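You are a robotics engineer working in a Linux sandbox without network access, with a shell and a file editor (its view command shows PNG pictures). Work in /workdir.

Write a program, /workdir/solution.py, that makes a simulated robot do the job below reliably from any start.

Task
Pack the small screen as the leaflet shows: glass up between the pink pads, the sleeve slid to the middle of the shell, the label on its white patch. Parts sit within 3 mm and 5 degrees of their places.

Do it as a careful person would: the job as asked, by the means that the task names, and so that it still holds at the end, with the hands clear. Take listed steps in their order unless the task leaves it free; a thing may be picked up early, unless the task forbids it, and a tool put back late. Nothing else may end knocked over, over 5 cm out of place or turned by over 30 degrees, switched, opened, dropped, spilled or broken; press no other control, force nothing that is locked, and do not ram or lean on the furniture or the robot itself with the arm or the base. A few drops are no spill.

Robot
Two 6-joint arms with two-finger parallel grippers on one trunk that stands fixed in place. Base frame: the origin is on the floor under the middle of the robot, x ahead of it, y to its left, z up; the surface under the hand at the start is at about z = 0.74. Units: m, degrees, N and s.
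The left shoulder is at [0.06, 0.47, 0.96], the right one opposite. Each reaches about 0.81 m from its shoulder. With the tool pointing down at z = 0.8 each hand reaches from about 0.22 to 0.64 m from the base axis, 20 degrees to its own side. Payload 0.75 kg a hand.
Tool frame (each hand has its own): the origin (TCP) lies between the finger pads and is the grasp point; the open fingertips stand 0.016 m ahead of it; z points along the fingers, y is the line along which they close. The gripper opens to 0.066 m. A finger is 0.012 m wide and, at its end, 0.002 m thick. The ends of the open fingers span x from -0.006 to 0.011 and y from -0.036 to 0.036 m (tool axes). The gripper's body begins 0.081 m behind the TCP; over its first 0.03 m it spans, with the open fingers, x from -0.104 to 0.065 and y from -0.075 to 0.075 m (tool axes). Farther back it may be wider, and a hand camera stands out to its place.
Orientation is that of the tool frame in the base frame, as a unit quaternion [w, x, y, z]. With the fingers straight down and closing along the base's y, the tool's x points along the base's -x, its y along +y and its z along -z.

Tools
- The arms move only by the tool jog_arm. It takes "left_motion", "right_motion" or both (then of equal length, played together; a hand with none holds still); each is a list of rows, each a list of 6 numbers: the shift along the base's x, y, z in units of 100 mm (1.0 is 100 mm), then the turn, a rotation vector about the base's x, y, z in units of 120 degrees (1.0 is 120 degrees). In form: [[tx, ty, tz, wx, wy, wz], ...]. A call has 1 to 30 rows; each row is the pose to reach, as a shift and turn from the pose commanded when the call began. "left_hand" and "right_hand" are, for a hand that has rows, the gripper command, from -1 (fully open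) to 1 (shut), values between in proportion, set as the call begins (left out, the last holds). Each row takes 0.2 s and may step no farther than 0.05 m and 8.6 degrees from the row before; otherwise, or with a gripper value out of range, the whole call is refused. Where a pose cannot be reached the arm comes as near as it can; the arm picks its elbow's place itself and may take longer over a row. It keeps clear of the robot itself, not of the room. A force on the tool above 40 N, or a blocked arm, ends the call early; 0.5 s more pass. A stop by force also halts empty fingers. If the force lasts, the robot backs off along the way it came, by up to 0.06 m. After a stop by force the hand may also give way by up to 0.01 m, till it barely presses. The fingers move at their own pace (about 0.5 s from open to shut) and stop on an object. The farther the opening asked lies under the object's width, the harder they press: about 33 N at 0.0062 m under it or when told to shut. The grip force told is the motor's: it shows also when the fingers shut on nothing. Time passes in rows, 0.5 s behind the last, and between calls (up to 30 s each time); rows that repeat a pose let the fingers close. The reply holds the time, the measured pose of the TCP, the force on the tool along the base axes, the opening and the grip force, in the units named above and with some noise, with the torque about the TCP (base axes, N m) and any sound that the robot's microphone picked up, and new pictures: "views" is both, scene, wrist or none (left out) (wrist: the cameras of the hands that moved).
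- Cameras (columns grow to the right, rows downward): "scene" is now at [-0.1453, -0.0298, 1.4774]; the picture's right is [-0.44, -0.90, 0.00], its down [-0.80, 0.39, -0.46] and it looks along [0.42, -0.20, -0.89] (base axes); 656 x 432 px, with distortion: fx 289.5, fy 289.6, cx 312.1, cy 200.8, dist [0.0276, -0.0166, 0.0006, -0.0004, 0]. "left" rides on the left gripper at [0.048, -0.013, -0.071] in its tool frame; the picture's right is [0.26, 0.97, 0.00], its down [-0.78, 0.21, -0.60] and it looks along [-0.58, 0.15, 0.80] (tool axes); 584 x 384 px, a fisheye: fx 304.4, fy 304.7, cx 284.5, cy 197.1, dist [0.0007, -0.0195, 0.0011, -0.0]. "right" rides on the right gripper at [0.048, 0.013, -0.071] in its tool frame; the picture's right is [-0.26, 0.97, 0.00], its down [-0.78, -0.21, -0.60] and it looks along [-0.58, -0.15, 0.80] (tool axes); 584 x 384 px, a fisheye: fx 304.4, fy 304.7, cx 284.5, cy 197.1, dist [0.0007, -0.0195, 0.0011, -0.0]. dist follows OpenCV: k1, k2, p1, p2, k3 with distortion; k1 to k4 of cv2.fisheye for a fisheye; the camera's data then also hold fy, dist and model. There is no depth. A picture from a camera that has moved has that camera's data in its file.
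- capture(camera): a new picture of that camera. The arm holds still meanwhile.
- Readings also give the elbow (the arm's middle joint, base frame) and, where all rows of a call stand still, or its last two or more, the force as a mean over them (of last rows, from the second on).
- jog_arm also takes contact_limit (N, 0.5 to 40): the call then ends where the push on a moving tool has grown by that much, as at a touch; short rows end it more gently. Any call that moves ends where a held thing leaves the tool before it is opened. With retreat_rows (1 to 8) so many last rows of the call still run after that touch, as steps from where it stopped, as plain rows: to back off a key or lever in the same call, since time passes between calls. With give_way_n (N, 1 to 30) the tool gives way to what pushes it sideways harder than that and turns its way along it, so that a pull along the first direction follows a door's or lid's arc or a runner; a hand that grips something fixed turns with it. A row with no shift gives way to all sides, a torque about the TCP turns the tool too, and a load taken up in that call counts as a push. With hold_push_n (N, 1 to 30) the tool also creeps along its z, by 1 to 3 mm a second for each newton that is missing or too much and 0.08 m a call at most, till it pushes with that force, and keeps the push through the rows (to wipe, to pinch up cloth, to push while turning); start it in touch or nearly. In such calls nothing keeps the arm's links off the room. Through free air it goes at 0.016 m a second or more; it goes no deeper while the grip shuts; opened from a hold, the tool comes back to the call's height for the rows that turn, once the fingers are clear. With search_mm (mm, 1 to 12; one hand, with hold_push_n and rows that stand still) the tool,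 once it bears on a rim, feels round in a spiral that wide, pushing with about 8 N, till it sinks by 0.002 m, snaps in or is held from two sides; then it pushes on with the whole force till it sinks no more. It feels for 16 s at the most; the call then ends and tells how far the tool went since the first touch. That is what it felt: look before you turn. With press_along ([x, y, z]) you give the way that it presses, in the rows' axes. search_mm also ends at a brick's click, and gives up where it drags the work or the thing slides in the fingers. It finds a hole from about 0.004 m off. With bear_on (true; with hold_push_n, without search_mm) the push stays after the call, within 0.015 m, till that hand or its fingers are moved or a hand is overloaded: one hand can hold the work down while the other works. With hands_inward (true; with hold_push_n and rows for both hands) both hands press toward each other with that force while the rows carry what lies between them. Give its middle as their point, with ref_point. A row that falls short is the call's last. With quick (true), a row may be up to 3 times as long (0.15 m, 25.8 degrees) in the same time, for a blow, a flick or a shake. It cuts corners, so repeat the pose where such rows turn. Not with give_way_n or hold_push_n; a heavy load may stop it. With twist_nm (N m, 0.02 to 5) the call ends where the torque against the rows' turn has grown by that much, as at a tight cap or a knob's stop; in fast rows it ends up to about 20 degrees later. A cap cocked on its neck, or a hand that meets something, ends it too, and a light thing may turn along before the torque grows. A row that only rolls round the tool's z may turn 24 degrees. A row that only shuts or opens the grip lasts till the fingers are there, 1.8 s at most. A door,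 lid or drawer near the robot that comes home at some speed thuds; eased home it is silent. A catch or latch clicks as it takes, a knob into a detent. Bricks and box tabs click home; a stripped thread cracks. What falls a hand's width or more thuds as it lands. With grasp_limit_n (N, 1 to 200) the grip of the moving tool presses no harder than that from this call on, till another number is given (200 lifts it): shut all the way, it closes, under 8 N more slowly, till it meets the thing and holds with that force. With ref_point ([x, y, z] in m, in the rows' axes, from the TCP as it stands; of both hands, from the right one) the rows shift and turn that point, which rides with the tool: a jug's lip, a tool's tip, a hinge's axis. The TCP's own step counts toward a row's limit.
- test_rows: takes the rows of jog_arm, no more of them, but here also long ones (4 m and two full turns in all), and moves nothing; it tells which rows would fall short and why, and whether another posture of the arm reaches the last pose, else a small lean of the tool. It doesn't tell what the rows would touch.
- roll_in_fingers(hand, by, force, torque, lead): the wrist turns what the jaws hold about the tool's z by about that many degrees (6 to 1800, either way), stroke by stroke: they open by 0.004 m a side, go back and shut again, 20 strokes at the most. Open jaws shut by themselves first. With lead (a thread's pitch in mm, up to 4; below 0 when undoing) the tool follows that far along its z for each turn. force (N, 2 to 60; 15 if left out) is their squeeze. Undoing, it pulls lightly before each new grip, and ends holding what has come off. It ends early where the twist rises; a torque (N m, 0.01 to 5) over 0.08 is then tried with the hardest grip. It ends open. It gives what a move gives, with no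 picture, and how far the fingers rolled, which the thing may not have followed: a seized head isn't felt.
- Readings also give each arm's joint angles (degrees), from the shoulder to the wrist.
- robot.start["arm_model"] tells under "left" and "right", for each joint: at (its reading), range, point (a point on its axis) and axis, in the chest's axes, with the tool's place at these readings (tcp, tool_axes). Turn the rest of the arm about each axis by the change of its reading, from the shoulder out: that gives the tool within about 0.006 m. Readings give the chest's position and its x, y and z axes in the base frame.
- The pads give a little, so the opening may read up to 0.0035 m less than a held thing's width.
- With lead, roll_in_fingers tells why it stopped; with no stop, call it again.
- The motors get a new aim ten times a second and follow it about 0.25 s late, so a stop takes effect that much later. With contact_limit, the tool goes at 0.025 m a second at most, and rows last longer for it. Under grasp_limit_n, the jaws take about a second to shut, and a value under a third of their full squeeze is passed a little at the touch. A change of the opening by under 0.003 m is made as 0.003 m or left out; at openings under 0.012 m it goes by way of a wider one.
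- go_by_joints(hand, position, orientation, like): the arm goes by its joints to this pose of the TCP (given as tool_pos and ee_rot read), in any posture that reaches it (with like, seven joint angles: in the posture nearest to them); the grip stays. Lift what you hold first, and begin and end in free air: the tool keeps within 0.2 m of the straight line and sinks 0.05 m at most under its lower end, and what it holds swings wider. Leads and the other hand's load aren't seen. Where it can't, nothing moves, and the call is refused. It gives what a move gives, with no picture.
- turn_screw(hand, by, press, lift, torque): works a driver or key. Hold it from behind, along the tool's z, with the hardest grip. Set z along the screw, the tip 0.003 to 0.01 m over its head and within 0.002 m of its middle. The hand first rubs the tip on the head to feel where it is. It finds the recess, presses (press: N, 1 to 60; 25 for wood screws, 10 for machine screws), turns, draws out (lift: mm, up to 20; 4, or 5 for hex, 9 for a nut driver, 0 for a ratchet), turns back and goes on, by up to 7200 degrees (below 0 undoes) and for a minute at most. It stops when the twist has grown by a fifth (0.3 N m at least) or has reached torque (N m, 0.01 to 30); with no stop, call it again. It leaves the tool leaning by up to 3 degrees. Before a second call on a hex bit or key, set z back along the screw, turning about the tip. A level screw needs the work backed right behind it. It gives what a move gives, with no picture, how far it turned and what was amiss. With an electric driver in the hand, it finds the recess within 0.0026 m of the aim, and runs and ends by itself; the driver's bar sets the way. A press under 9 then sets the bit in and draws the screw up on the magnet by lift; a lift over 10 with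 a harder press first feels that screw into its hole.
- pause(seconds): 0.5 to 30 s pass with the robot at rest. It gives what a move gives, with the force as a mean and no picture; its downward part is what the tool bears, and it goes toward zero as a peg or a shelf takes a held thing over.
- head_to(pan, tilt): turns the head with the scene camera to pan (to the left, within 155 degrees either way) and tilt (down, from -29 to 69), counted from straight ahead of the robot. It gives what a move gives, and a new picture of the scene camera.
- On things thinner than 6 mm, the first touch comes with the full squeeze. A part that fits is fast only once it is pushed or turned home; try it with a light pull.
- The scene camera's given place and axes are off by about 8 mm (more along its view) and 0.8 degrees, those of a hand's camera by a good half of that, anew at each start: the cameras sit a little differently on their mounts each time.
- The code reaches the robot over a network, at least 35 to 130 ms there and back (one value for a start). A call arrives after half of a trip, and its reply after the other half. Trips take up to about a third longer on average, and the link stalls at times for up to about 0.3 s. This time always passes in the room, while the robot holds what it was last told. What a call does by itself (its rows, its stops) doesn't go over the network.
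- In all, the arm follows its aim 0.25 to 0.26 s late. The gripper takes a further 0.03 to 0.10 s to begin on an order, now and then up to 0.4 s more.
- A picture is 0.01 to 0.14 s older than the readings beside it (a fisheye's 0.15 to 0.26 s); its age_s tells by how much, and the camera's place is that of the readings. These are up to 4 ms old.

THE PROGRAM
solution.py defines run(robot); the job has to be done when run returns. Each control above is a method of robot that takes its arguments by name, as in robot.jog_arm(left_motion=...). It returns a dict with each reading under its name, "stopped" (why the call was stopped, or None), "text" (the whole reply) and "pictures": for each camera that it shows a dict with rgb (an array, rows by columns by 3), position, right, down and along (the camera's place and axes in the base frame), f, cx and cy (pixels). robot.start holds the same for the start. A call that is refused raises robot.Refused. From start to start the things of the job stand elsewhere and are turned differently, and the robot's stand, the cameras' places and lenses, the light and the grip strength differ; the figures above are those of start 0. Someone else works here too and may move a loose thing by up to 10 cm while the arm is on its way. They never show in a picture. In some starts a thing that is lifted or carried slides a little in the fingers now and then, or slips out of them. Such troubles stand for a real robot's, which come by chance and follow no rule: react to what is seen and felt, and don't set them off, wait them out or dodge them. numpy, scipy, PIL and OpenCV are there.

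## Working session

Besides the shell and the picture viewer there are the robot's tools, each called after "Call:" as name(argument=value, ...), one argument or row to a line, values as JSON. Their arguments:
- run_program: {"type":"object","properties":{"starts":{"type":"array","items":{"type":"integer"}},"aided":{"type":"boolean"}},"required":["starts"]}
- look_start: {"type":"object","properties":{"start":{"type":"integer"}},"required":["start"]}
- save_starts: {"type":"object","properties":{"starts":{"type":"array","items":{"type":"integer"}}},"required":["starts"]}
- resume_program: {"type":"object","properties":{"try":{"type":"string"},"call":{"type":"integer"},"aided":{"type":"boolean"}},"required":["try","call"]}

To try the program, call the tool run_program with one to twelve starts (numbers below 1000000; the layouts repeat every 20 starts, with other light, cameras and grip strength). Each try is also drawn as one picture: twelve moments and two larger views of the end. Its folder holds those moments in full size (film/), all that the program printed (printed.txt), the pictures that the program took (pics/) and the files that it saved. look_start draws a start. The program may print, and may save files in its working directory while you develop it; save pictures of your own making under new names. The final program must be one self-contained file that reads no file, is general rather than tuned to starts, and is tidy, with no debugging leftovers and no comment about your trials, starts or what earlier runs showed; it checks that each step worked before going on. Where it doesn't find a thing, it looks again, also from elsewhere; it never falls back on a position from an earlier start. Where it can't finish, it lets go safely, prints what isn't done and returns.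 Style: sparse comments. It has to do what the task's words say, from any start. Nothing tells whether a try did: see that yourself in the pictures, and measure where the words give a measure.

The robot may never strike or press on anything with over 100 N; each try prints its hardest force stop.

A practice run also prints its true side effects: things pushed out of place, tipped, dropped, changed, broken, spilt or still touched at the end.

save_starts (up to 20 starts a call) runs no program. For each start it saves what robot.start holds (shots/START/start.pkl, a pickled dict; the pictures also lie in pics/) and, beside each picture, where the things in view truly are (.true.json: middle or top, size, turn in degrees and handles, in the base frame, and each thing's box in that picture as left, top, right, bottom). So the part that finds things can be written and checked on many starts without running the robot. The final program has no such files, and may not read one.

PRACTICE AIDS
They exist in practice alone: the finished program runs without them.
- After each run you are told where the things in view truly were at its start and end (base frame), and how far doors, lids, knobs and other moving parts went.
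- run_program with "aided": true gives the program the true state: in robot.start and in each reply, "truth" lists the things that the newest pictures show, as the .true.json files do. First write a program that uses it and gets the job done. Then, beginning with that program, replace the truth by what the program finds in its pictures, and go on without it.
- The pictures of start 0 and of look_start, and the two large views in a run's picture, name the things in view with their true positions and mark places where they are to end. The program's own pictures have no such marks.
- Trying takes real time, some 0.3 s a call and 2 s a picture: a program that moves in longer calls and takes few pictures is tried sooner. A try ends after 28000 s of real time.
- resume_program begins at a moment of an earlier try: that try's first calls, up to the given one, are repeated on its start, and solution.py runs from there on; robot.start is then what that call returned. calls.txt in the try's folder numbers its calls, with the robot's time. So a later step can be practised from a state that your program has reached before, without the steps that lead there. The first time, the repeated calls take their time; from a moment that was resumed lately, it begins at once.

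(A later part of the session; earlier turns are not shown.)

```bash
cd /workdir; cat dev/hook.py dev/x3.py dev/h27.py dev/y1.py dev/res.py dev/r4.py dev/r2.py dev/sub.py dev/n.sh; sed -n 1,60p dev/show.py
```

```text
import pickle, time, traceback, os
LOG = []; FITS = []; REPLAY = globals().get('REPLAY')
class Rec:
    def __init__(s, r):
        s.r = r; s.start = r.start; s.Refused = r.Refused; s.n = globals().get("CALL0", 0); LOG.append(('start', {}, r.start))
    def __getattr__(s, n):
        def f(**k):
            o = getattr(s.r, n)(**k); s.n += 1; LOG.append((n, k, o)); return o
        return f
def note(*a):
    with open('notes.txt', 'a') as f: print('[%d]' % REC.n, *a, file=f)
def sv(T): return '(%.1f %.1f %.1f | %.1f %.1f %.1f)' % (*T[:3, 3] * 1000, *Rotation.from_matrix(T[:3, :3]).as_euler('xyz', degrees=True))
_fit = Fit.__init__
def _fit2(s, view, body, guess, *a, **k):
    _fit(s, view, body, guess, *a, **k)
    if hasattr(s, 'pixels'): FITS.append((REC.n, s.pixels, s.hits, s.good))
    World.lastfit = s
Fit.__init__ = _fit2
_absorb = World.absorb
def _absorb2(s, arm, thing, fit, *a, **k):
    before = thing.pose; cam = arm.pose @ arm.camera; m = cam @ fit.T @ from_twist(fit.rest)
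    ok = _absorb(s, arm, thing, fit, *a, **k)
    LOG.append(('fit', dict(side=arm.side, name=thing.name, T=fit.T, n=REC.n, ok=ok, q=arm.q, cam=arm.camera, width=arm.width, pose=thing.pose), None))
    note('   ', arm.side[0], thing.name.ljust(10), 'q %.2f n %3d d %3.0f chi %5.1f' % (fit.quality, fit.count, norm(fit.T[:3, 3]) * 1000, s.surprise), 'inn', sv(inv(before) @ m), sv(thing.pose) if ok else 'REJECTED')
    return ok
World.absorb = _absorb2
_tl = World.track_load
def _tl2(s, view, holder):
    g = holder.grip; ok = _tl(s, view, holder); f = World.lastfit
    note('    load', holder.held.name, 'q %.2f n %d' % (f.quality, f.count), 'inn', sv(inv(g) @ holder.grip), 'grip', sv(inv(holder.grip)) if ok else 'FAILED')
    return ok
World.track_load = _tl2
_settle = Arm.settle
def _settle2(s, goal, *a, **k):
    n = REC.n; ok = _settle(s, goal, *a, **k)
    note('    settle', s.side[0], REC.n - n, 'off', sv(inv(goal) @ s.pose))
    return ok
Arm.settle = _settle2
_sink = Arm.sink_to
def _sink2(s, h):
    n = REC.n; p = s.pose; _sink(s, h)
    note('    sink', s.side[0], REC.n - n, 'off %.1f' % ((s.pose[2, 3] - h) * 1000), 'moved', sv(inv(p) @ s.pose))
Arm.sink_to = _sink2
_open = Arm.open_to
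def _open2(s, width, *a, **k):
    p = s.pose; _open(s, width, *a, **k)
    note('    open', s.side[0], '%.1f -> %.1f f %.1f' % (width * 1000, s.width * 1000, s.squeeze), 'moved', (s.pose - p)[:3, 3] * 1000)
Arm.open_to = _open2
_look = World.look
def _look2(s, arm, *wanted):
    ok = _look(s, arm, *wanted)
    cam = arm.pose @ arm.camera
    LOG.append(('dev', dict(kind='look', n=REC.n, side=arm.side, width=arm.width, cam=cam, tip=arm.pose, wanted=[t.name for t in wanted], poses={t.name: t.pose for t in s.lying()}), None))
    note('look', arm.side, [t.name for t in wanted], 'ok' if ok else 'MISSING q %.2f n %d' % (World.lastfit.quality, World.lastfit.count), sv(arm.pose), 'dq', arm.errors[:6], 'z %.1f' % (arm.errors[6] * 1000))
    return ok
World.look = _look2
_run = run
def run(robot):
    global REC
    np.set_printoptions(precision=2, suppress=True, linewidth=170)
    REC = Rec(robot)
    try: _run(REC)
    except Exception: note(traceback.format_exc()); print(traceback.format_exc()[-700:])
    finally: pickle.dump(LOG, open('log.pkl', 'wb')); pickle.dump(FITS, open('fits.pkl', 'wb'))
_refine = World.refine
def _refine2(s, arm, thing):
    ok = _refine(s, arm, thing)
    if not ok: note('    refine failed q %.2f n %d' % (World.lastfit.quality, World.lastfit.count))
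    return ok
World.refine = _refine2
def snapshot(w):
    arms={a.side:{k:(v.name if k=='held' and v else v) for k,v in vars(a).items() if k not in('robot','reply')} for a in w.arms}
    things=[{k:v for k,v in vars(t).items() if k not in('kind','body')} for t in w.things.values()]
    rest={k:v for k,v in vars(w).items() if isinstance(v,(np.ndarray,float,int,bool,np.floating)) or v is None}
    return pickle.dumps(dict(arms=arms,things=things,rest=rest,fixed=[T for b,T in w.fixed],parts=[list(w.things.values()).index(p) for p in w.parts]))
SNAPS={}
_look3=World.look
def _look4(s,arm,*wanted):
    ok=_look3(s,arm,*wanted); SNAPS[REC.n]=snapshot(s); return ok
World.look=_look4
_run3=run
def run(robot):
    try: _run3(robot)
    finally: pickle.dump(SNAPS,open('snaps.pkl','wb'))


def run(robot):
    w=Job(robot)
    w.get_ready()
    for p in w.parts: w.attempt(w.load,p)
    w.slide()


import base64,zlib,pickle
CALL0=375
STATE=pickle.loads(zlib.decompress(base64.b64decode(b'eJyUe2VAVV23Lt0oAlICkkqpdAlzESLdSIh0dxuohEErjYSSIkiJlILsuZAuAUERAUFSQkJQQBG5+H6se+855zvv97p/+OBm7sXcY4014hnPDCFK9sHDx/v9up7EF0Nk4+vhl/TXT+4Ojv7/+snPxd4hyZkwhsjWxs8hKYbBM8DD+8pJKzsvX4eTHgHu/i42vr42V5JiqKx8Hey8PP38fQPs/JMSk2KI/1qZFEPqaf+vJYlJmni3k5TxbZPCkwyS+DTxNYk0icKSnCliiO39r3g7/P4QgaN0UmTEv35PGIMvl6Sjo6Oxu/f66x9NPP8k20jlkL92jLeK4P23VwBBOtmRzLL/9v7/W6f3k8nvHe3Y//gctu56X6XZt9rl/+X3/29d0t42YkgcfH29fP2SnMmdqX5/MecD2Nei2/sPQ6Ryahl5grY2+zb69H1lllx9A7LSG7rix9+AWHIdVoyVJ1a4WtoZ8qobv2Hc5p3hxpFFdHjocZ0RnwIqia90rNz0OBoxxK8ixougITvDDMRCnAhnJ5t2TLI26iY2HXiL+ArqdCYxsj9bHiUmmpKaN+NAxvt9MzgV5dHYF4aFDN/5UHozxZ4vDc5oFt5Hhm7UF/WgJL6cGGf/r+2T+jrY2Lt4Ov2b/f/rtux9g5B+gk9Jn9dXUGpI/eERZRaKPIhxXqMqQOODtmW9e94gD7b98E813Uddr2tkt62tINTmivclVR6jmKGT2yTv3m0rQExdJRaXkgtRKW0ChsqlFfTUBx6S0OSVf2ZofJ9/s0eSf9lYWN022qP1Ip6C4rrfIbVfgg1Hjs2J2g5aKMS5ZuQ2uZE0HKpgl6Q3NlTIfUpJXvBj/4rEl1zs/Z2TVJHyGWvFSCmtGFI/nwAHh0CHJFXsb8dQOrlcdPC08vAK8PT/WxuFU2Xd67DvQwQE04M/tM+hD2cUbm2ETqKIDP14Z1gh4hJvtlCyvIzIREUtiDl1IqyVom9avJsQPGdy24dqUaiKMvGUl7E5YvyQxyeZawqdftjxgfDRPFLcdVeAiqsC/Uc2Iv7P+2Q3cmcvyelDlkraqcPw59Gh59Ha2scn0aryeJLPyqWI+OBBc/HZZUR04iBoFu9ESOKYBGZuNSOWH9YtPasT0YN4GtprZTfQ5+v656tGJ9F3M8sZAu/nkeR7rrpH8yr/2T7JvF3s/AN8HfySNIliiJwd3O2TdGKInHxdvP9279Mx3YWTv1ZQ/4te9t9i1NBXa5tT6HgcolAw18SOZ4fubhH6UbWqondENZR2dlcQh/MSLNolJgjeHHXAuBUJKqq5yUj6MQ7Nk3LYNbpigpw2IDw4sXc9vPyZS289z/+zvZO72/j5W7l7ebn97V5Fwwylfu6uoPxSfK2ppMbojGN0t+7Pc2j5sfff6J37kO7exG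iavfc1J42Zfu3ttejkGiJDzIwOqr9ooT36CCH5DtWHfp5D+I8LodwxTGjMcWGWvXXoh+PPSAulFv/ZM0Nq5+XhYeNp/7c7TYzRzqf+sYLW8n2aIam/j56PeZVmY5uOJtkROV/geYu4jyv3GXlnoDZCB8gi1lcQRQ7ORfuyQtSe5eODcZ4xhDT7a2llXQbiV8Uop6dbiO7i7ow37EWLh7x+BVIt//DpJvJz9/p3jvs7iNLFELj8f/nAmfHfZYNU7IL4+0iwj4T7SLSPxPtIso+k+0i2j+T7SLGPlPtItY/U+3hgHw/uI80+HtpH2n38/fUCYoh9XZyc/8qlzsTOts4kf3dDMMP8d1P9p7w2ZHVRl51h7H9x4z/La85H/veEtnmvKfE7WR8i7+ryGC0fREKed3osagyh99/tDNzxJ27YHvj56XroLvLZhPfb5DRNg3HAaKhniiJ6iIpNMZpZE1kKetNb4rYKfVe+P1uwlUTIsoVG9B6rou2cFjYhr/zQHdeTA7gJc5TLTyfdSK0ffJNIu8N7cBMwRjBZkVAwIHZ6lNmXR/FR5xruRbY7bOhVpui8JhFa9K99c/2dZXPW7M1sCzvQxsrsOE/NFWTayNXXarkUNSTOS5DFf4uEKnUk6TKtID5FZZY21p3IdptAmEsYDvG2Iu1h1i9C3yYn16t/Q5F+8QzFQCQH/bwz+VX2xQqa+iEx/Pb5+X9mWf7/PY3d4dh5G22pqUBywXnLwVJZYfPxc3YWuXMKsdfcim8Scyg0J846P7qjoUD/rnI4nsJa4a/rCf/fBOYsoorUpv1+pTuL/p0drrlNNp4N6kPzDT1+ePbOodZPhuMD/SbRQdOz+XbfCpHaTwLzGovLiJbTKxtuq07UniQvcrqvCS2OlLjzeSAS6blr2K8hbYSEOOTVNrJMoRELIx3vi+eRHZF7slTk/yxZOcv83Q4rjTx4pcn7UI4ju6dDWubQTU+S5wHpk6h4Ddt6X0sB0rF5cTr5xzLCu72xtKHSgdoUz5OxvWxC6+SsIxmlYxF/15Nrx074Ief5V46fQabQtz+Zi9zi5pGyFeZavZP/LE05K2gSOSvqOCv93UYDtyn6avZyiH0NuV4xzhkdfZeRmfwxHpGeenvG7uxt9EoZh/zoHTd07h21qOWvvWjoPvQ9kzcJDRm8z2ynLIV+NXiUyNQXj/Y9eXZJXDwJTbNOsxbYWUE5Ih7cpf119Z+5lPrf7XDtFrmUZv4AyjbU9FnFdRlRZXm2q7leiJJwwJUfs28Qwaj67GKLZSS61Uufp28ASSRzFt+me4LUpMQAqYpilIFo5lZhTgXyMdL90IjKfdSuXH6C59MKmqJqbIvXNPfPdqj3dzuU5E9/U4/rQAf4POLeGa0gDJvv9ImHM9GT1KMJND5vEaM7pn7uO8vI+yVDHlXSTiRtyIV+xq8RSRbaHh69/Qhdpp96tv6+EYmosgs868yHahoE6xc/WkGNasSIPZgX/tkOTf59wLPcC3h0+yvp9/HwPjLsI+M+Mu0j8z6y7OORfWTdR7Z9ZN/Ho/vIsY+c+8i1j9z7yLOPvPv4V2oJiCHxd96r4P2SLJL4/urVPG089lo0or3yyn8P/lWpPPx334/kX99P+Nj+9Y7vI98+8u+jwD4K/n9/N4bo919Niowh8vba6wj/7vY21tOTkFqvIHpPuFYPCHWgXJJ3x2cvnEVuH1dyYHgyjNwXDjCkFupAlC+NBf5etxs0IxIrJokkeRN7PzvajFChoS82jqihM/HF7G1f+FEVCUH73b2SyTrhfEts6ad/WGA4e+1ZRSfgdwbOiyG2dfey2zNLvnPN3xlGaP8aJ/bx5D6e2kfhfRT5/wzjXBLpXPp35rA0V2JXDVhBWMgVUlv825Ds1kOSKygNyvegz4T79Ftk4QBF9t77qMgpnr/W9SaOKN9NoUZlzra7RroPoXn3ZJrSblAiygyveubvH0JIk6l+/TaHLbtK/tGyf2YO5yrMEhR+v/t1ew5vm70qMT+G8C/8G5OI7l9HbB/F91FiHyX3Ueq/mCTCuVTHuervrMJ2nu8zzmwFmRB7oCdT0IF21S2beF9wRwKDLJLP5rxHHv2gJf7+qAM5eYattG1vXaLV0y2l73aIVGeHdtLtXqTByY9ztsMLBdTrFuPN5qg8U7vo0p5VxFZ4ZYU5/lmU2jcJuaOLr5//P7aI9P41ZPZRdh9P76PcPsr/oUU+Hk92q7dbQfh/KHkVTLSjUcSPDvZ+UEHmsyiWwhZHEPu6pNsZE+1I8ugcV93eus6FYT8efAuk9avksdyFJ4iJ9Gr7yAU9NIqC9qe34XlUMFAc2etIkIZnqr1cR//IIiR+dr4ODp6/n5fJvzMF2P8wdm2FfVTcR6V9VP5DU8y+MMNV2K/suf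wUo1t3O9rW3LvTiu+HlK51H/1QN4xcWL1ctNzVjpyhdWJs2lv3/gGnBq+5OxLdboynhd+M2D79INJoH4AmTEaKafnbo+mXfEZG90wxFFzVxsfwR6Yg9ttrV91/OwaJu5eNvcPf+8aZ/Uuo7OPZfcQIBrV9VP8vBvkPAYSAOCZrc30AoUPG5CqdlpG3ws6B2s4aSJt4mvfJqX4k7s7S8N77KAfXtsTW3rqfqhX576Yo0JGiPJ3yI/nI0GrPo+FCMfSs5HCAbLwaeqPoq97vADJth+Io/mE8/fv7dV4gmd7t3DRKSf2mO6p6Do11F9spUGdEL8hRlTS/G0F81bZ+v49YPWJh/L2OaPV5+g8XIiTq7MzPcrIqNPPmqZihUgb065fPXT93SNAPwVd2fu9wcvCV15F/GOL+r+u6Ozhc3EtQ+a7Ee63h390sjf3Pa+6j1j5q76POPur+yc16psc+IRc5gHAa0jQSXFlGhhpIplyvvAI8KtpF0dxvEb1syt/voy8iuP9aZ3Q64iwV8QRkz2+IYxssR6cNQrY/+U/CXjJ5YXneUsiV/WP3tymErYijWf5xtP+7Ha4bRNwW0RxHzKadrOfnF9HKZ2e4owPEUO2yLDXb5dcI/bO8wL33kQtOL679XvelXahsx+kIYvRCvd0gCkVtjnRpndahQipV52oPGoqj4ILjzO8dNindSzD+s5tF7G5j6/D74XJl/g/3Sm//4/r7aLCPhvtotI/n/vu90vmd+hycH/6ulAjtvC7+m8rFWNP4L9MocXzCw0uevsTT6nMLWRtmqBPjYkYefWk96LBiiF7X5RYQyHNBLRP6nY7hKyKvqQhq35/zRxIcS6/62n4E274VXhP6b0AQS8bCD6lJSJ4UmfQ5fwFQxZyZFb9GhIaY1pKVc07D0c/o+wbeJtCUEV59ujgFRvY6nrVw6wOfXvdNZfyohbS+bCHozjA8LhC6oHWgGrJ/0Oj3938ERAevtz8o8EfBVO+N7zWXkEeT5JMrTDFo/rN3ty4vaaOxdpof7e/5Iud8j3qwPbqNNhe/57kxMgNT7ARrqLofwzO957krkz5CoZNLIw6yfUBagDFW1eYbkF5YcGqwHoAqdJZDqldew+j7pH7sJ1OA5LHnk5W5CbDM4HH764+tkItSlX3zx2vgqjvM5Ds8AMtPWnc5HX8IWAxemev9pETe6I6/t2zHQwy2R0w8X3vDUfD5I4tKFBhivn2Va+kF8MBbkfKcZENEZAoXSI4yIHddYsi2nRfArYHbiQPmYWBt+Wag/nslKGAy8Ov6q2pIl6RH63idFeH7JRa2qjENfxVPR8gSHEJc1a8l59gkQqspV+om7THgXl2gTqI+AW0iRzPfpB1B7typmnsyMwLrBl1rs3kOITkHjhrj34sCEQfTRoTC5sCrVZ3kWeV+4KhUqRpQwoqMEBFcDl3+CLfCrvg1HzmEvGfIEKR9ngOtswojV+ZWAc5IN/RB/gKsat7u8CNgQxYs6+s/T4xDMpnushGGQ8id1+em1j7fAkyiF5vb72aCA4cusirXxcMi+7C2RJ8jiM7BCPGGvgpQOElwt1zmEPKx3Lkfb9kP1nridCJEsoDSKXfmoqZ8IPm5JVegk/0/PD3/84X5Kffsotm5Z7HIwbef7zCOR6Ppdh36+LUnkFFZZUo6H2tEJWYs9O6mE+JYcjbNlY0aKWSkPeuV3gE+J/tS/wBPQYIlhVbY7CcosjFsE/xtClTeonykYL0AqwP7x2KLG0DWD/ZjhvWxIPkrbSJX/Wvw0lgtfiHJEXSFcRUfbMbB0bnQsjntJvj0pHhFTPwbeOhLW4gmswOq5Gd5w5rFEm1LlTfmPx6AnFi4FkyQpYRU6jas52g7o3nAecFPTQsh+2bfUb/4FjxpaKIhKmmHFbtbpYczHkGtTZ7BBzUtUMl14xfz3AR0fCH/btCoA+zwMBcxuT0C9Q1y4jP3DADetXvutJ+uwJY+7l7vyUwgVRhD71QYArl7bIq17Aug0jhKIK1uCrI14jvlP60BksDwBwb+25CFzKnM3LEcUNq4d0W/mAEcIz0naPGGgWHN3AJ59CG0ai3crXF1Hg5UrPnJ9GxAZwd2JelIN9hQzHJVKT4cfKG8WxHvmAAMmaj03ykdQg8FPLjfq4GPMPT2SrjIjoP0J5m8y8IP4EjTI5vR6SVouhvfceQdPhLff5JI+CoFGqsf+na6CA9JvXyY/7zvKEgzP0bJJZkGOg539D5LXYONqjm3qDq/A4Ow+RIgTI0adWYO+xDgIZZUftpClB/AmIzN+VPiXZBF2p+WtXIZsgfXa1Zdw0euSowsDZJRoi8lhravAXzEPOg8b5zTOFgd0t/wl/QBr4IWM0/z+8JFOb7Lo2aukE/Y6yMVHR2qbIcEXGLaBb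EPmN9/1KuDG48PekabnwUqr3fRF4E2EN0wKuMt8AHxPy5KmAbQ/gdi5X++sHiK+akg+YC8DF8eYslmIshw8TxqmZXAp1b0AJ1X8+rqHg9B21cSesM0CJGlUCsn9skl2NY2MKtw+R2QEuvOeKi+AddxprQfb5Ohn55/U+FhIUJmVZmqRc3fwU8nm9mZ19pB2f3Q0mmXQZh5c53PnKsRJu2kaJOLroJF1ejOzLD3IIclofK1+2cgd8nHJuPHNeS4Vv57Y38fRJ7tpvuliEj09IOZscM+2mhi2cTnU1eCka6s+8qvSw3RoKbtWW3tJYgzEHgu9nAI1D88/p2k5BWw0kBu5Ut9AEWWzC6MJmugbnHjrPJAJ/wuVUGmNFoBBSVRAfY4FzigXn2BX+AK+OG+tZZEXQd9sxYXeu5lQnxmJrvg+1HQbD5EpMHsAthxek72NJYcfX73brNj6SFElafvRN5OBUztzSPipk8Gjn4pyRqqJbCnY8e9cJcHYXbR3aA+8QNc6+Rba48+gAy/1dgpUb0Gqhc+nAgyToWQmLs24UkaTHx69cEFeh5kjrfj9r1cOnRl2TdxxHkTxgSGpgmyR8Gn65qj8hJ7++ceG6O6TI6+6JflWHHhRE6jjOJKQofRy8utXbToNygXTknjc/QW7L7praK8OQx0OwXG41UOoyW6VzXevudADpeZvaiPOYxKdBPJSTZuwtWWtJsn7WbAXMVRK5m5XaBcp7L7+S4euuZYd3wukwvRMTAn8PQ4jHK1D4Vkk21CquO191+1X4S+EsaP1I4EQLaTZtxanyNgDGcgT8oJHmTW4Fqt9VF6VPYEQbDCUiXsz+iauxNrD6/a2P5kMdGAgfXSZi0baoADMX1eUsX7x/EVy/tYPMX89Py1S1QWfDeRFymOhAzBhsjxN3GMBTzXUc0DTTxPFd9DMOsdyuyTCah5M6PVH/SD+z9OMVUS4EB1cX7ltBIzQkTXW+3sTIWQ3qThlFJth/dEtQxzjvaBvJI5m/iCTLDU3JJ9JasdSKyfKfvYPAsvpx7OSlofAykBfMw44lFAXd3Fr0ihhzJlqiXT/BRG7IfTTjNMqaMSL0+Ut6pxoPpJZHHcpApIq9v3T3y/NFCH5+z3vnpXwDOmDtwqLGHQq76ry5gpHuanpKKnP2UB5QBG8tcfIoH0pNXCbaYSYHvGe9hRNQVGZZ5zKwkDsIhEzuy5lz2MVNxqOFAQB1WQo2gRSRIYreKeq5OKgjoJLRx9siHg3Rax6We2KZDKxJg73FwDpE98fekJ4sF5lQm/o1Mt8H13QPAD1/fwaXAma2jTa/j56Mu2hUdDwLfG1tY7qwXmzLy8UZUnAkwkj0dm15vCQS5hmdZKPXhk981D7uZyGEvL2+3xeAAYpDa+kL42Dgwk6dctj6aBWtcRQwONScD8ZMo+Iu0boBdLfnKedQ4cE25rD9B8CyQTGq0jrT+CGx3FUUaz6eCLxep1JvMJcDrHvbDN8CvoYLgY72k5DXTC03fdFQfBet/dxENeH4Ah23Txpl86HPpxg0v1aAvsNm94far+B9juftmC5I1DCvAgafVXHzjdohgUXDIByKbfJb4dsoVzGfZOh+Nug8yTgqfv+HkBpUO5YTUp80Ddh3VXnXMQLDc+OqXmOgY+VLXTtM3LQSZyZJiW0RIwfBRJulevDszbnLxSKwvhn/orVp9ieR+Lp5ifdhIWHZ7hfYiwfBnSY0d9kZdrvHQiTYdRN5JIyQGpVXAr9/HYt/B3EE9/iVhmdxfcn343UO/LhXzfsJQwPMeFEkTlH9R06gM/1eXF8gISYQiNXVXISAn8zJNTr9xYBRqfrj1GniTDe3T2ahfcO0FnpwCrQuYMtMLr7eWzMkH9S8r4SZWs0ZxwnPwXX3/EkczZiV5WDTk2wHsq28QVnfeJAoOCXshoa2cN/d5z4+p+Q+3sryb45cvYsOtiI4hQmi25xYDC68G4ZB7kHbx++POkTUofmOMzjV/Rw4EgQtOrRlO2QPQtUwbFfTuAb+pGTl1UACYLFgy2zbMhK+GyBofPSxhze/OSY6g5MDoutm3TOAWUxJS9WQI2YU3hrfUp8kggcH6DJCWqCeoZak/JxPaBnN7ItVgmZnQ8aSgb328FmjI03TE88xmyx2YTDr50h63ljcGaB+PAGUWda7E1N8DmgNpnC2kW1JmdiPrEq2Wg6jWMWGq1ge5TL6l7no0C11ojGZtqBlRymEysj4seITvDyBz4khZdTrxAP8y6CRytCmjOSLaAcu7GN9tEb0AdAY+N0DtaFGeSbEtCw4nIHT3LKHuGBk1J8h8l/f4DcOKbRjRvjQCVHYr0r7964YrazPSM91H0LHN0HYkPJXJRV5iN6jYDalnxukR1ZgNYt/mepmZ9D6YuXlRYIb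gO6u6q5oFn98F1ehX0+Vwi4H83STC3xYwqDJGg29pfQWdIa8TH2i4YyDSbfYfYEBxwsVSPuOIDXQQIXBGyOMBi5CN7i/fIH9cDWB+F1adY3sfiKeanz9bD6s4v1yFLEQZ3S0o+QotVXufmHgjYelIZhA9/hL9ih2OMs94ClwWY8yzqMNrje8yPnhMfXc6Vv5ZJZYaiVTbml3374GRiGYLL6gNPrjJV+RdUwxJ13PcRzkE4xtNYPxI1Du84nHEyz/8KL/oEsolp2aFWOwcUdj+cR4VLCE/k7nojacI5slJ70Y/KZXFqucQRFeW+x3tG5xKScEWewI+xD+hNuBioeGbAAJoF3DWKV8B+TeGI3c3n8BFxwg3/4WKod/SFS056LRB6WepN7NMEnMcOeUYyeIPnJkiahHo4SNI6IGgtUwAuzBfUduZWwPJ+Kh/ZazWQSqBW/eXHcFiSZmKf6/8diHlPPhN8sgktwmOvJJM8BpmvKE68X4BwgyajNS9rCmzkWqqWvOJE7Rnt1JWJ5qBt3HQt8+QqpLgs9sTV1QlOyjcE96iGg3LDAGo6T1cgYrBeapbBjTpKPkr3Vt0ErswKzlLpCyDsySUm7bx22Pdymvo8zXs4Uh3nZf5qHR4xb0z29+VCqxq0yASyf4D8mYBz6l8WwOwEp5ze+25Ykqd12EhjEB45s3RBrmABnoc3o3A4LpS+JffX9u5ePdsrwp+++hmMaC6wJ3T1Q7rShavfjQdBUWD+eigxPmqnb26wM8CJnq2b/xCF7IBwd8HYlchl0HUG6CXQOgHyF1oNE+23YZp0cd2JvhtQY5hIF9+IF7V+j55Mod8ECdlFa4x6b0DIiyiLqgYDEDJNKOrBFAKfv5BpNe+MALMaiYXxg9x/7K9Yv4/1UVh9iuV9LJ5ifur70HHtCmEl0AuaTXCi1oKb+ab9Aw/PgrQEysPseNlAw5Mo2gxcg+4+Tj8+1tuAsdc27CUEQvD5GgVNsKIkgPRyRfEBImB4SLc0XlccUDQxxFLzOYBo1acxJefV4EklazZCf32Q3FX6lY6yGY7iTtpdZJ4C5sqnrp4z+gEnRVL1v7o2wmaf7yX+ap/BxKnT1FH1q5BcNlwgzNwC5s6aZtCPnwU+YvjtprZKsL3UfHzusgY441ChbvvBChSSijM965WBHEwNH6VuKcCPXrxmZzYz5VOXH6wfIv4hP115qZHktRiUPp+epSwkBOi7fQR3/fhhs8gj26eKo/LxxZPh1NKngbhlhJezQiBQISZ5ZlcoDvLyS7fEXfzAlbTVmkByW3Cb81j1nEESeKY3ZhmSeg1ULDenepA6gtbrrHd5Ly7JP5IwWO4qwofMFtmy788zQObPKc347fGAWW0+/H6tH5yo73rZlO0IOpfw6wsfagOSg8McZ8RcoBuJX3XTNS9wLdrg5xh7Mpj0VCgjTAmADIuFRwd4nYFVeNREZrw2iFiaSC69EAzT2S0+FJfdgPd9Z9vP28eD75VnhcnqLkNiYklyf0FHQM0/oKx8/BzgMKkh6eVUg5ItuqW27kEg8uoxqvM094BDIdde1+kD5XaGpc5fcQUZITlNPBNz8ic9iNYilH/KE+pwP46bWJNv/3nNUu19LPA0qvAmMnWGF+5SyHRTBQDbGxlFub0fcRfGv3YT9eEBuZl7Wx97vsqrm/9k8zmSCP6zh/7XF8ZLYf0+1kdh9SmW97F4ivkptWzG+k2/KyDv19ohDafTcOnJgRe1aWag+s5yk0KaOeCmZHWyrrwORS/I9Rac1gS/thJx9Vs60Co/9bwbqTL4Nhb66qW3MIgsTiwUnraGL6S5c8aZFKHF8vWZZEJLeB2caBcyaQe1TGP06W+yQPmMiGXTHQhjfYXwxWIiYJNqeyupYC0g71Abl<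 truncated 33462 characters >11CT4adtOMR1qPmE+5UlfIFsp7+anXnKI1BxOKeRYb2B2DvaJuh0n2YXH79fzth+l52/CYyrOKZHzloSNzi5/uBt2Vrw/dU2BaR+kEd4QMarv0ZA1cytg/hO8qptnZ5Nep+vbEzsimXDMp3C+7d85CsY1U9xLOriPOw9pGqmpsQ0CPof7c/5dH/iRFB1+d4qE6UrR8CXa416TweMx8w3vDLOvz/YdlAh+TUq87rvu/mghp6e6M7IHPpKAgKFIhJYvBdr1zmi4aMaiZiW0qMyxZaH+u6W6Dm+hELnPob+WzmfODo9F33dup4pd0+9+j7CmjfLGapMcFdk98TWBs06tItF3J4pHQ2b+r9ccfdHo4UW/KXoj0ceHnjP0R6GXB30n6JEAnx/cc/CkwekF/xRcSfD6wEEDXwrcHvBQwJlAfh+5aORNkeNDPgq5E/j54ZOG/xS+Pvil4EPBfh97U+yjoPNDP4UuhXkfcxTep/jv4z7FOTUMHgkM3tRAB0S+ntO4ZMeeeqsEz2RxNOZbzbPz9y2ZjHr/grkhxeSkFlxfdNKOBV/qWr9kSgF9/TzgbFouQUYKFXI6nnPoT3TGz8wcMfalfr+Ma9l5Urx5sE1FLIw86iVdSm+eJM9lU7rr8gWY9CdhcdHpurSxJW1ZwQJDcnJNHFme9+/6wEvpo1qS5XnsjfEaz9n6NWyg+kjCLO9ucp7adW44PJtZ/B6b/e3PU9Zi26dwoKaejZ/RsGiR+jJaLHJ0flWYEmtdVNK6fP5Y+n0m6h3PzsWMZdz/G5DhT3E+Oi55BdPZjKooCbkeFfagRKR66VNVUqzNPMAfpsfyxFMPJX/RpAsuL/S2TjWi//Wa/19fNHp40W+K3kj08aHnDP1R6OVB3wl6JMDnB/ccPGlwesE/BVcSvD5w0MCXArcHPBRwJpDfRy4aeVPk+JCPQu4Efn74pOE/ha8Pfin4ULDfx94U+yjo/NBPoUth3scchfcp/vu4T3FOPQrSDQxrxU2dZiy3ddy2g9XxlPW6JcRRwKL9T2rkY+mq8rxV7mt9mJqQa0xUry37IuTx0L/1OefNDDvL3c5fODfNJeevDqrj/onsVW8PDSPF14qP1DesZcamWvtFP89lS+sXcvI/XeRkfGhISH8QxZn8XeKEq+szzs5H2WdpeNM/n9fVJ4pS+nsHaPLcCEn5y59Z7yXFVca9f6n5V7zyYsVq1m/V3dUdolgpdb5v60/XJprmdlXwqZIVO9a9W7Lqhz8zOJ7/xssqgilOCeNWTJhPl8J697cM32DpmTo8ayrOU9g63o47r8exIzmD4kETHRnf06Pnnt9YQ9NSzHct8Hdk+l+EfDecC6AEr4E92d3ODL3m6ItGDy/6TdEbiT4+9JyhPwq9POg7QY8E+PzgnoMnDU4v+KfgSoLXBw4a+FLg9oCHAs4E8vv/y0X/X94UOT7ko5A7gZ8fPmn4T+Hrg18KPhTs97E3xT4KOj/0U+hSmPcxR+F9iv8+7lOc04kuY/mORiWZdk88YjEx6ArT7Hc3jr6UQrubGyZ9zTxEN0b8E2ZE7qKBiQ6Tftk3cQNs+6/nhE1hRy9m+Ro7jWMpnNxzEWq76LyNltMh7Qzq+xTxYGxSAm1pPlXQvPgFt+un3GKJx9Oo4yr/7tRaMaZyfv51mU/b/vm8cl3sdxw71ccUYm/alsXwmi6qsPj7cR9P5WOvW3Wzb/4iS7ndFYKh40zPbjn1dYcAb6Vhtf35tYHbySLEKqSrex27e++Au9NDd9qzcvSDh9lG5huVynFdfpbeq42M/xuaSgeHD+Xnd3OYkxH/zkA7b2qN4OzYMbeBu4vHY/MtA1cqKnx683mND6tcOrbx7LGlzGDKYr6FW1YQes3RF40eXvSbojcSfXzoOUN/FHp50HeCHgnw+cE9B08anF7wT8GVBK8PHDTwpcDtAQ8FnAnk95GLRt4UOT7ko5A7gZ8fPmn4T+Hrg18KPhTs97E3xT4KOj/0U+hSmPcxR+F9iv8+7lOc06niguIPNieZrmj4NkYu8zSZyT6JOjE9jrVL2jbO81/JjF32126QFmSH/HdGiTyr4bwrtfLtmKtD+hkLx/66Z8rkRZ6+UzgTw2qOHQx0azFnxweujX/wpJObU6vlI/d3kPvm9NwpBvwzSb4uLi75cfQ/n9eyuyMPw/mmmm41aPnUJDyuctC3Qr33uLLpyOPb1aYn21ikvc5U0Z3Sld6OXk6/G5QqU7aqiXqKHyaTULdDZ04pUPWbN7r64b5s9qWEElnZ7WQdk/WmWcqNbTe8smdEJIrmjs7dzNHcyCQFqk2YyAJyWeqXd6zZkKZuFd74m281E93ysGP7sggykhxdUq63mEW6zN6v1bKR+M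5XztMYK1CJXnP0RaOHF/2m6I1EHx96ztAfhV4e9J2gRwJ8fnDPwZMGpxf8U3AlwesDBw18KXB7wEMBZwL5feSikTdFjg/5KORO4OeHTxr+U/j64JeCDwX7fexNsY+Czg/9FLoU5n3MUXif4r+P+xTn9PSCrY/LJrmYvk8dcqlvPsX05n30TeIrpvLXoYYRyUrUpTAr18XcnO5YKuiUztBiKc/2v9S8WU/HfzVsEZU4ymYeFdW8N1xCerVJF58ET2ZrjzRNrTazINGA0jFjk8wo6NujJ0EH/l0f6Ft58+bHjjZ226B5JIZ4TZc6efEFbZxUOZaOHRr484xWXqorXtw9RJYV71+nmv6mdUXKRXEslF1WWbK96YczW6wodHiRTgirsXx93yxsPQVeOJoz81MaeybvJyLzO5P0zuqdcdu0lHqXPT4xZ8SXWdlmSc9I9mctHafznbaF0HxrX9GUrFAW961UMJk3irWl7LAUTgihojXCJ87X/WXZVefallaMMvSaoy8aPbzoN0VvJPr40HOG/ij08qDvBD0S4PODew6eNDi94J+CKwleHzho4EuB2wMeCjgTyO8jF428KXJ8yEchdwI/P3zS8J/C1we/FHwo2O9jb4p9FHR+6KfQpTDvY47C+xT/fdynOKfcyrTjim559GYwRNU52pV5D2T3ljxWJOtyOTWhLGJJjk7DZ+c5sftczlXxvDOs56KK9u7JR4m1NZbIfYliK5/Hvj4g8IVT35rh56A9nrkWase//zmdXde+pnUz9+w/6wPCxo8vtEhLmHpt91RN82sj5QfNcbnCw2xetdn22OIOWn0/bN54+ZeUHKi1vz/lM83//crIMzqA3rZOPeC90oENW1lIb3Z2Zovubv5TI7GFzuV/i53435x8wUm48r1pDCUz+X1u4lZkumt8tICiH5ua6H3vi+5G8hw7KB5rEMBq+E33CBxPYuzvd2Xp37HMbUOgvvV/93fur3tJ9wfHVZqly1hvfSdsmnn9dzKv89RK9JqjLxo9vOg3RW8k+vjQc4b+KPTyoO8EPRLg84N7Dp40OL3gn4IrCV4fOGjgS4HbAx4KOBPI7yMXjbwpcnzIRyF3Aj8/fNLwn8LXB78UfCjY72Nvin0UdH7op9ClMO9jjsL7FP993Kc4p66SAiNG44vIRtTv8HoXTRZzJCBrpbMdTb45M0VfQp6F66k/qF2QTndqePiv7IigzGSjq3wCBVTGLdIau5GfyfQ2CK1foUtjrmwSPO82l/pvFEZaLz/z7/6sumWdgx8TaaDZcSjCMJRE1a/nPHkQyYS7XhxsbF7LOiMjF/TzbaMac3I4IOlHR+PyqlQ6ejmXr/McOuPbz7F3ELx/YOQ9d4FS+uvfT524s1L2611uGsPa9iZ/5BxXYrvluV0ZCYwT/0Un1N2hm2vW0fyqTW8KO983Vow7IY17ZupJbQmuPmuc+//aO/OoGte+j28NNNkihzJ3FBVCjhTd196pNA8SckonEZVoNoY42iqa2GVokIpTIUqHBvu6JZRKZShNRwNSiApxiB7W6+u/93mf1nrXetZZq/s/2dh7r8t139fv9/t+Ph5/n7iuRuVKbdrnu44n3CFP89e9/52y6fYV3gpB9I7+2fjF4xJIY6l4v8fjaAKvOXzR8PDCbwpvJHx88JzBHwUvD3wn8EiAzw/uOXjS4PT+4J9+50qC1wcOGvhS4PaAhwLOBPL7yEUjb4ocH/JRyJ1gnh9z0pg/xVwf5qUwh4L+Pvqm6Eehzo/6KepSOO/jHIXnU9z3sZ9inTJxS5+vCDUkVuaKgZkmr0SfnlnIxUkpkrXretYm7BKjBhdnXmp6Vs1kGzoH/6ktTp7LKKhkFJxmuIHVQwNt7jMSMtnCR5WForu8qwvuN6kOeL0qam25URKRSO7sfpG4SN2X+s5fccZkfABtj1u34aeoYJIfYZxCrsQT6QKLay0lwVRzk0RPiEEfU7hX7EvSnS7G8krEtPOCLmauwV63Sy3ShN/9RT5RoEkE6hf9b9xeQK/N25u+P5BlTip85nf/rUgedurZOFVOI3Nyfu8bO3URrazamHpmgRk99uwYP/6ALY0OdlcdaWNKlv/+9ugeh3D6IZfDN7h+mpZvW16WNOsy0QkScJr2alHL9K+nUtlbP7zm8EXDwwu/KbyR8PHBcwZ/FLw88J3AIwE+P7jn4EmD0wv+KbiS4PWBgwa+FLg94KGAM4H8PnLRyJsix4d8FHInmOfHnDTmTzHXh3kpzKGgv4++KfpRqPOjfoq6FM77OEfh+RT3feynWKdjFvvZf1mYTto5C97w9X+hrF/B9f7gzfTRRjHLAg9palho+FzGSJPsWrJtiXZ9gKirM8I4M6WdMdN7Pm7D02aR46KFExaKbAa8Xrkjt0wwyI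+mL/TUtjWu8qATNVdNtXgZQhM1ZywK9/Miu0YbsbntR8hxnbP5s6r2UXGrqelRLT2MRoFV2S0fDv1z4k7DrJ/lySsFjWXnvMSIuErxgT+uTyScnwycWnumkusJtpeEDlVMNucPWRvzr8+L5alKQ3UNSMKkd9oZhkuoe7/BhayaT8zUsa2RTr9ZkpvtbvyXmQ50d1HU8qdmB6je0+p5t9siaWyHfGnwFyH1kN6h6pQRSqZ72qecqDtPNpm0vR9zIo3Aaw5fNDy88JvCGwkfHzxn8EfBywPfCTwS4PODew6eNDi94J+CKwleHzho4EuB2wMeCjgTyO8jF428KXJ8yEchd4J5fsxJY/4Uc32Yl8IcCvr76JuiH4U6P+qnqEvhvI9zFJ5Pcd/Hfop1OnyKm5f0sHRyecj0jiWyCeTWXvmTX+5Ikcb71UHJ6h0irYfWQ9zbikQuedqCvqb7omPr5Ue8vFLLtMYNEZ+WZjvg59eMdYLiIz7jeWpzvJrlFBTYQ8o7VGJnqfAWj0wWXI7tIOoPW8XaPyixZvUS1kPsVNmSvkAnk7pI8kCyWiBrsIFsJ+8/WU9dTELUr9h1Je4ngoyykU1NYWT3NHXtDPmDRLA3wulP4kub+L1fvG7FkS8Onq4rCu3pxLFGKuvlQkhKw0n5Z/0ZZE7/cadhDX7klLtapHRYMW3RGDvcZsYHOn5FbH6FUJn3yPKjeN2HX9iVdQXcXr4Ce3T/zm3ho5R5JafCldOTtdiC1lOilbLRFF5z+KLh4YXfFN5I+PjgOYM/Cl4e+E7gkQCfH9xz8KTB6QX/FFxJ8PrAQQNfCtwe8FDAmUB+H7lo5E2R40M+CrkTzPNjTvrH/On3uT7MS2EOBf199E3Rj0KdH/VT1KVw3sc5Cs+nuO9jP8U6vVrQuZQteU/q845ypZ/HUzXVWKnSzCxiEPRR0W7KZFqtruL0OYZP/lxfwm001SJJe+Jr2o8/HPD+ajUi5JdrVdnEYC0vYKtiP2mzDcxznjyaNfWZ0G+qXEP4tUPZT5ZviXMdqxk7+j3ZbJftLWHvRsN6r+0bH2NPOaUB4RfTvajzbZMAfztfslVtRpgqiaTqivvXxO45RjR6Ujw7is1J9+wT6YnddrRx9W/Wm6/wiXXW476Ldjok1SPp4J2XnrTiI2M22X0tzTaiMh4NhqSF4783e4UU+8db/b8/HftI6+9tjFN6Oo7nrVtz7mRWG9ltFdEhjFBgE0e9HDbm/Bda0jRq+u1hQcRTpe1kTO6eH15z+KLh4YXfFN5I+PjgOYM/Cl4e+E7gkQCfH9xz8KTB6QX/FFxJ8PrAQQNfCtwe8FDAmUB+H7lo5E2R40M+CrkTzPNjThrzp5jrw7wU5lDQ30ffFP0o1PlRP0VdCud9nKPwfIr7PvZTrNP4Oesf6kplkSh9WTeJG2to+bDLy9+dG04vLy9/brGMS+8vu5HsZWhKszu7rdxbkga8v6a1ikVc1B3Ji0xQqmu2yacLZ4nt4Xdeoq+un5lt4vGIlAbdCmnOK6OHkzJ6xto8II4RMrrlcgFE5+abLRExi6nxPevzFrLGtNH6JIfL3UUKc7Jvus6zJr6nZDdIpfkRJnez5vNOPWJ2I+wZp+0BMzT3wrnqqNVE48zlre9MVKmn9LT5Gqwfzb+ttSlczYbGXnI4PHOnLZl/kDtcX4fL2gaq73BbOpxnOEusqjtLhWU/GXqvLqqlC/LmsT/FKPDCt73gGveMY9/W273a1hhG7RVq5ZQz1xOX2yXV1NeUwGsOXzQ8vPCbwhsJHx88Z/BHwcsD3wk8EuDzg3sOnjQ4veCfgisJXh84aOBLgdsDHgo4E8jvIxf9I2/6PceHfBRyJ5jnx5w05k8x14d5KcyhoL+Pvin6Uajzo36KuhTO+zhH4fkU933sp1inqYeOa1pWXiKZoTbiwVlvRGerSfj0PHNyK+l8wMo5BqTTUGexo2z2gPfX5otu9ziv/Ghv+ojNBx2WkHtxZe3hkevoXzkl8sUdenSHYltSuOQyElQQtjrnmi1x2ReXkVzZLAqUjbWK6kwT7du4Nq1dL1VUcVaLv0vyvmizQGVXfmiN6K+xBkZRUx4welvdMzmn4hnnuRW/REeliqx13ZoqygsZC7vp8zem3BV92GsfJ9DLY55Eq1uNUDogUnC7NcE1p4GxaVFf9e74XEIU/LanTDhIc5/mDl1eJSAeMb2rYlT8iHZwfJX/p81kiY7Xgp7Pm8m6qcnVUq8/MvtiFZsUrR4xv1qZzY2528A8mi2/OlO/RQSvOXzR8PDCbwpvJHx88JzBHwUvD3wn8EiAzw/uOXjS4PSCfwquJHh94KCBLwVuD3go4Ewgv49cNPKmyPEhH4XcCeb5MSeN+VPM9WFeCnMo6O+jb4p+FOr8qJ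+iLoXzPs5ReD7FfR/7KdapjUWira2KEWmel9BQlljLKPENjVQi25m0mQVZ8QkqA95f8zaLrELmniRGd/vZgh1r6M41Ln3jVppRRWle/aixToTr7mQast2HBj0R19qkGEQdm96WS1RxCP/KnLywWw9EteEir9T+N6LfM+r7Pe/KEfXUhhcLFeXoaAN1fcXy0URKISGqxLpS5O4SuvJ0/0tGplh3alslhwTWzHdU6+wXyTz21DW82yhqXVt87rfDQ8nOrVfrfm35LLI5LLFc7HYqcZPf/mLihoO0VmKyrrhWDJHpU1IWXCuiUdt8TGbUXqSHH9i9D32dSqQtjomdkBxJX3VZLhB5iJHa8vVy97Rn0LGbjB+d7e5nLGzy/HP0NlB4zeGLhocXflN4I+Hjg+cM/ih4eeA7gUcCfH5wz8GTBqcX/FNwJcHrAwcNfClwe8BDAWcC+X3kopE3RY4P+SjkTjDPjzlpzJ9irg/zUphDQX8ffVP0o1DnR/0UdSmc93GOwvMp7vvYT7FOp0zYEP2rRTrxv3s8wMJ5AsnnG+7W9Bw4f2DxbE+ljKLThO21y1T9w4fsuKqz6mavCRnTPFd49KopcdcQ8+BJRZHcAt1bDqUhRO/p0Q/NFW+ZkXPHPMzTPcV83jiRa+T3hPGt0OG5/fxCdCUxX+UFdxR51KXO6n+eRnXjb5YWWhQx3i8aDhur1Ym0PF38lWruipJzujK7mhoZudLCzLTXUrQraMHZMv9PIvvVqo0NLcpE/qRD2YWfWHqgzYVxHJ1D+ZW+n79xCjfmbXqQ41VB5vg8u3fhTSm1kd7/nnhW0lH8bSX6WkrUv3fP67DC+bTcrGi4n3aNyNN70TsfQQ/jEZkxcdpFVyJXP7PDvtjrh9ccvmh4eOE3hTcSPj54zuCPgpcHvhN4JMDnB/ccPGlwesE/BVcSvD5w0MCXArcHPBRwJpDfRy4aeVPk+JCPQu4E8/yYk8b8Keb6MC+FORT099E3RT8KdX7UT1GXwnkf5yg8n+K+j/0U6/S3utzcGpl0csBMYYvkfN8B76/aL28ma5RO4kV/3DLfPmAUO4Vnn3suR5XnULzB69ilNDrOzmfhftXxbJvZkbTomqmsqUPfRJ/xR4hb2Lyfy5xXkbvlK2bM7TKnqRomzlVPAol9VZpl+fFAEpvv9NhqjIBs5Ug2DL3jTY/45iw7un07ecK50Fc72Zno8VIjFtk60pky5+RORUeSSa9SPvfFHyE/09mXuY6p9PHhLcav0yXZY+7K6Uv7JvB2r9HMfmKrzUbFnrEJLf5E//qgWLmvXpXXr5/VmqXGZ6dYcFdU70mgJRXHP7KhSiTf0OLsmatH6PlRm3qLHglIWqm35oj3SSSpOCQ8YEcQ1R9xc9SY2Qd/eM3hi4aHF35TeCPh44PnDP4oeHngO4FHAnx+cM/BkwanF/xTcCXB6wMHDXwpcHvAQwFnAvl95KKRN0WOD/ko5E4wz485acyfYq4P81KYQ0F/H31T9KNQ50f9FHUpnPdxjsLzKe772E9/rFOzewUumu8HvL8OXoPXf//q4v2338HgNXgN/Bpct4PXP/EaXLeD1z/xGly3g9c/8Rpct4PXP/Hq4gn9hS6HJD1dt7h6Ct2GHRrqt3aN5xpf4RGh2xgDKedhFUpL6w/yhAKhrfCQhJ+3l7/QTdpNzpwTLHTjHvj6QzXzIeYS5hKCry8PNQgq88msocn3eTMcbLvb/V/x7sibjggO4vNic88csrh/j1d+2kinw/8V6z1hUdG311Xy28wSR0/izekOenDR6TSPa/OyfiM7jGU2ndg7rpHPTmpyye3vf81z65DKvnP+2f/xn+z7h5HyC/D19nX3cxV6aAzhcL59jhGd1RqqBQ/+53MEHJJc777NdZ1wtVDt330Y/KX/6Tf5//26bx/m372/IM4OrT6L17xe+8Xn6uJLWfzJxTIPU7yZVvych9fh93PeqTlGXr/J/m//bqZxy47Rmf/Zl+0aM/r7rw9Jeq/x9ff79qWai399l2KuAZr/AnQGa+4=')))
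def restore(robot):
    def init(s,robot,side): vars(s).update(STATE['arms'][side]); s.robot=robot
    Arm.__init__=init; w=Job(robot); T=list(w.things.values())
    for t,d in zip(T,STATE['things']): vars(t).update(d)
    vars(w).update(STATE['rest']); w.last_view=None; w.parts=[T[i] for i in STATE['parts']]
    w.fixed=list(zip((TRUNK,LEAFLET),STATE['fixed'])); w.shell.body=shell_body(w.level)
    for a in w.arms:
        if a.held: a.held=[t for t in T if t.name==a.held][0]
    return w
def run(robot):
    w=restore(robot)
    w.find(w.shell); w.find(w.sleeve)
    w.push_home(w.left,np.array([0.3,-1,0]))
    for h,y in ((0.09,0),(0.09,60)):
        w.view_from(w.right,w.sleeve.pose[:3,3],h,y,w.sleeve,w.shell)
        note('offset',sv(inv(w.facing(w.sleeve.pose))@w.facing(w.shell.pose)))
# res.py RUN CALL codefile : builds solution.py that goes on from the world state at that call (a look)
import sys,pickle,base64,zlib,glob,os,subprocess
d=glob.glob('/workdir/runs/'+sys.argv[1])[0]; call=int(sys.argv[2])
if os.path.exists(d+'/snaps.pkl'):
    S=pickle.load(open(d+'/snaps.pkl','rb')); assert call in S,sorted(S); blob=S[call]
else:
    from replay import *
    G,loc=replay(sys.argv[1],call+1); h=open('/workdir/dev/hook.py').read(); exec(h[h.index('def snapshot'):h.index('SNAPS={}')],G); blob=G['snapshot'](loc['run']['w'])
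open('/workdir/dev/xr.py','w').write('''

import base64,zlib,pickle
CALL0=%d
STATE=pickle.loads(zlib.decompress(base64.b64decode(%r)))
def restore(robot):
    def init(s,robot,side): vars(s).update(STATE['arms'][side]); s.robot=robot
    Arm.__init__=init; w=Job(robot); T=list(w.things.values())
    for t,d in zip(T,STATE['things']): vars(t).update(d)
    vars(w).update(STATE['rest']); w.last_view=None; w.parts=[T[i] for i in STATE['parts']]
    w.fixed=list(zip((TRUNK,LEAFLET),STATE['fixed'])); w.shell.body=shell_body(w.level)
    for a in w.arms:
        if a.held: a.held=[t for t in T if t.name==a.held][0]
    return w
'''%(call,base64.b64encode(zlib.compress(blob)))+open('/workdir/dev/'+sys.argv[3]).read())
print(subprocess.run('./build.sh dev/xr.py dev/hook.py',shell=True,cwd='/workdir',capture_output=True,text=True).stdout)
from fake import *
import fake
fake.World=Job
def note(*a): pass
TAB=shift(-38*MM,0,45.8*MM)
def P(b,g,f): return turn('y',b)@shift(-5.5*MM*abs(np.sin(g*DEG)),-4*MM*np.sin(g*DEG))@turn('y',90)@turn('x',g)@turn('z',f)
for st in range(20):
    w=fake_world(st); a=w.right; B=w.block.pose
    for t in w.parts+[w.shell,w.sleeve]: t.pose=None
    out=[]
    for b in (30,35,40,45,50,55,60):
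        for g in (0,20,-20,35,-35,50,-50):
            for f in (90,-90):
                T=B@TAB@P(b,g,f); Ts=[T,T@shift(z=-0.04),B@shift(0.025,0,0.05)@TAB@P(b,g,f)]
                e=min(a.ease(x) for x in Ts)
                if e>3 and min(w.room(a,x,wd,bodies=w.scenery(w.block)) for x,wd in zip(Ts,(0.034,0.034,0)))>0: out.append('%d/%d%s'%(b,g,'+-'[f<0]))
    print(st,B[:2,3],round(yaw_of(B)),' '.join(out[:14]))
from fake import *
import fake
fake.World=Job
def note(*a): pass
for st in map(int,sys.argv[1:]) if sys.argv[1:] else range(20):
    w=fake_world(st); w.find=lambda *a:None; out=[]
    w.move=lambda t,g: out.append((g,w.plan_move(t,g)))
    t=time.time()
    try: w.arrange()
    except Trouble as e: print(st,e); continue
    if not out: print(st,'stays',w.shell.pose[:2,3]); continue
    g,(a,gr,th)=out[0]; w.shell.pose=th
    h,p=w.plan_slide(g@LANE,w.left,LANE[0,3])
    print(st,g[:2,3],round(yaw_of(g)),a.side,'lean %.0f %.0f'%(180-tilt_of(h),180-tilt_of(p)),[w.plan_move(q,th@shift(z=FLOOR),(w.shell,),w.arms) is not None for q in w.parts],'%.1fs'%(time.time()-t))
def sub(p,*pairs):
    p='/workdir/src/'+p; s=open(p).read()
    for a,b in pairs:
        assert a in s,(p,a)
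        s=s.replace(a,b)
    open(p,'w').write(s)
def between(p,a,b):
    s=open('/workdir/src/'+p).read(); i=s.index(a); return s[i:s.index(b,i)]
#!/bin/bash
# n.sh run a b : notes between calls a and b, compact
awk -v a=${2:-0} -v b=${3:-99999} '{n=substr($1,2)+0; if ($1 ~ /^\[/) p=(n>=a && n<=b); if (p) print}' /workdir/runs/$1/notes.txt | grep -vE '^\[[0-9]*\] look.* ok | rest  |open . 66' | sed -E 's/ +/ /g; s/ dq .*//' | cut -c1-135
# show.py run n1 n2 ... [s=scale] [c=cols] [crop=x0,y0,x1,y1] [raw]
import sys,pickle,cv2,numpy as np,glob
from mont import mont
run=glob.glob('/workdir/runs/'+sys.argv[1])[0]; o=dict(a.split('=') for a in sys.argv[2:] if '=' in a)
L=[l for l in pickle.load(open(run+'/log.pkl','rb')) if l[0] not in('dev','fit')]; import re; _m=re.search(r'^CALL0=(\d+)',open(run+'/solution.py').read(),re.M); L=[('x',{},{})]*(int(_m[1]) if _m else 0)+L; F=pickle.load(open(run+'/fits.pkl','rb'))
s=float(o.get('s',0.8)); ims=[]; have=[i for i,l in enumerate(L) if i and l[2].get('pictures')]
ns=[]
for a in sys.argv[2:]:
    if a.isdigit(): ns.append(min(have,key=lambda i:abs(i-int(a))))
    elif '-' in a and '=' not in a: x,y=map(int,a.split('-')); ns+=[i for i in have if x<=i<=y]
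for n in ns:
  for cam,p in L[n][2]['pictures'].items():
    im=cv2.resize(np.asarray(p['rgb'])[...,::-1],None,fx=s,fy=s,interpolation=cv2.INTER_CUBIC if s>1 else cv2.INTER_AREA)
    if 'g' in o: im=(255*(im/255.)**float(o['g'])).astype(np.uint8)
    if 'raw' not in sys.argv:
        for k,px,hit,good in F:
            if k==n:
                for u,h in zip(px,hit): cv2.circle(im,tuple(((u+.5)*s-.5).round().astype(int).tolist()),1,((0,255,0) if good else (255,200,0)) if h else (0,0,255),-1)
    if cam!='scene': im=im[::-1,::-1].copy()
    if 'crop' in o: c=[int(int(v)*s) for v in o['crop'].split(',')]; im=im[c[1]:c[3],c[0]:c[2]].copy()
    cv2.putText(im,f'{n} {cam}',(3,14),0,0.5,(0,255,255),1); ims.append(im)
mont(ims,'/workdir/v/'+o.get('o','a')+'.png',int(o.get('c',3))); print(ns)
```

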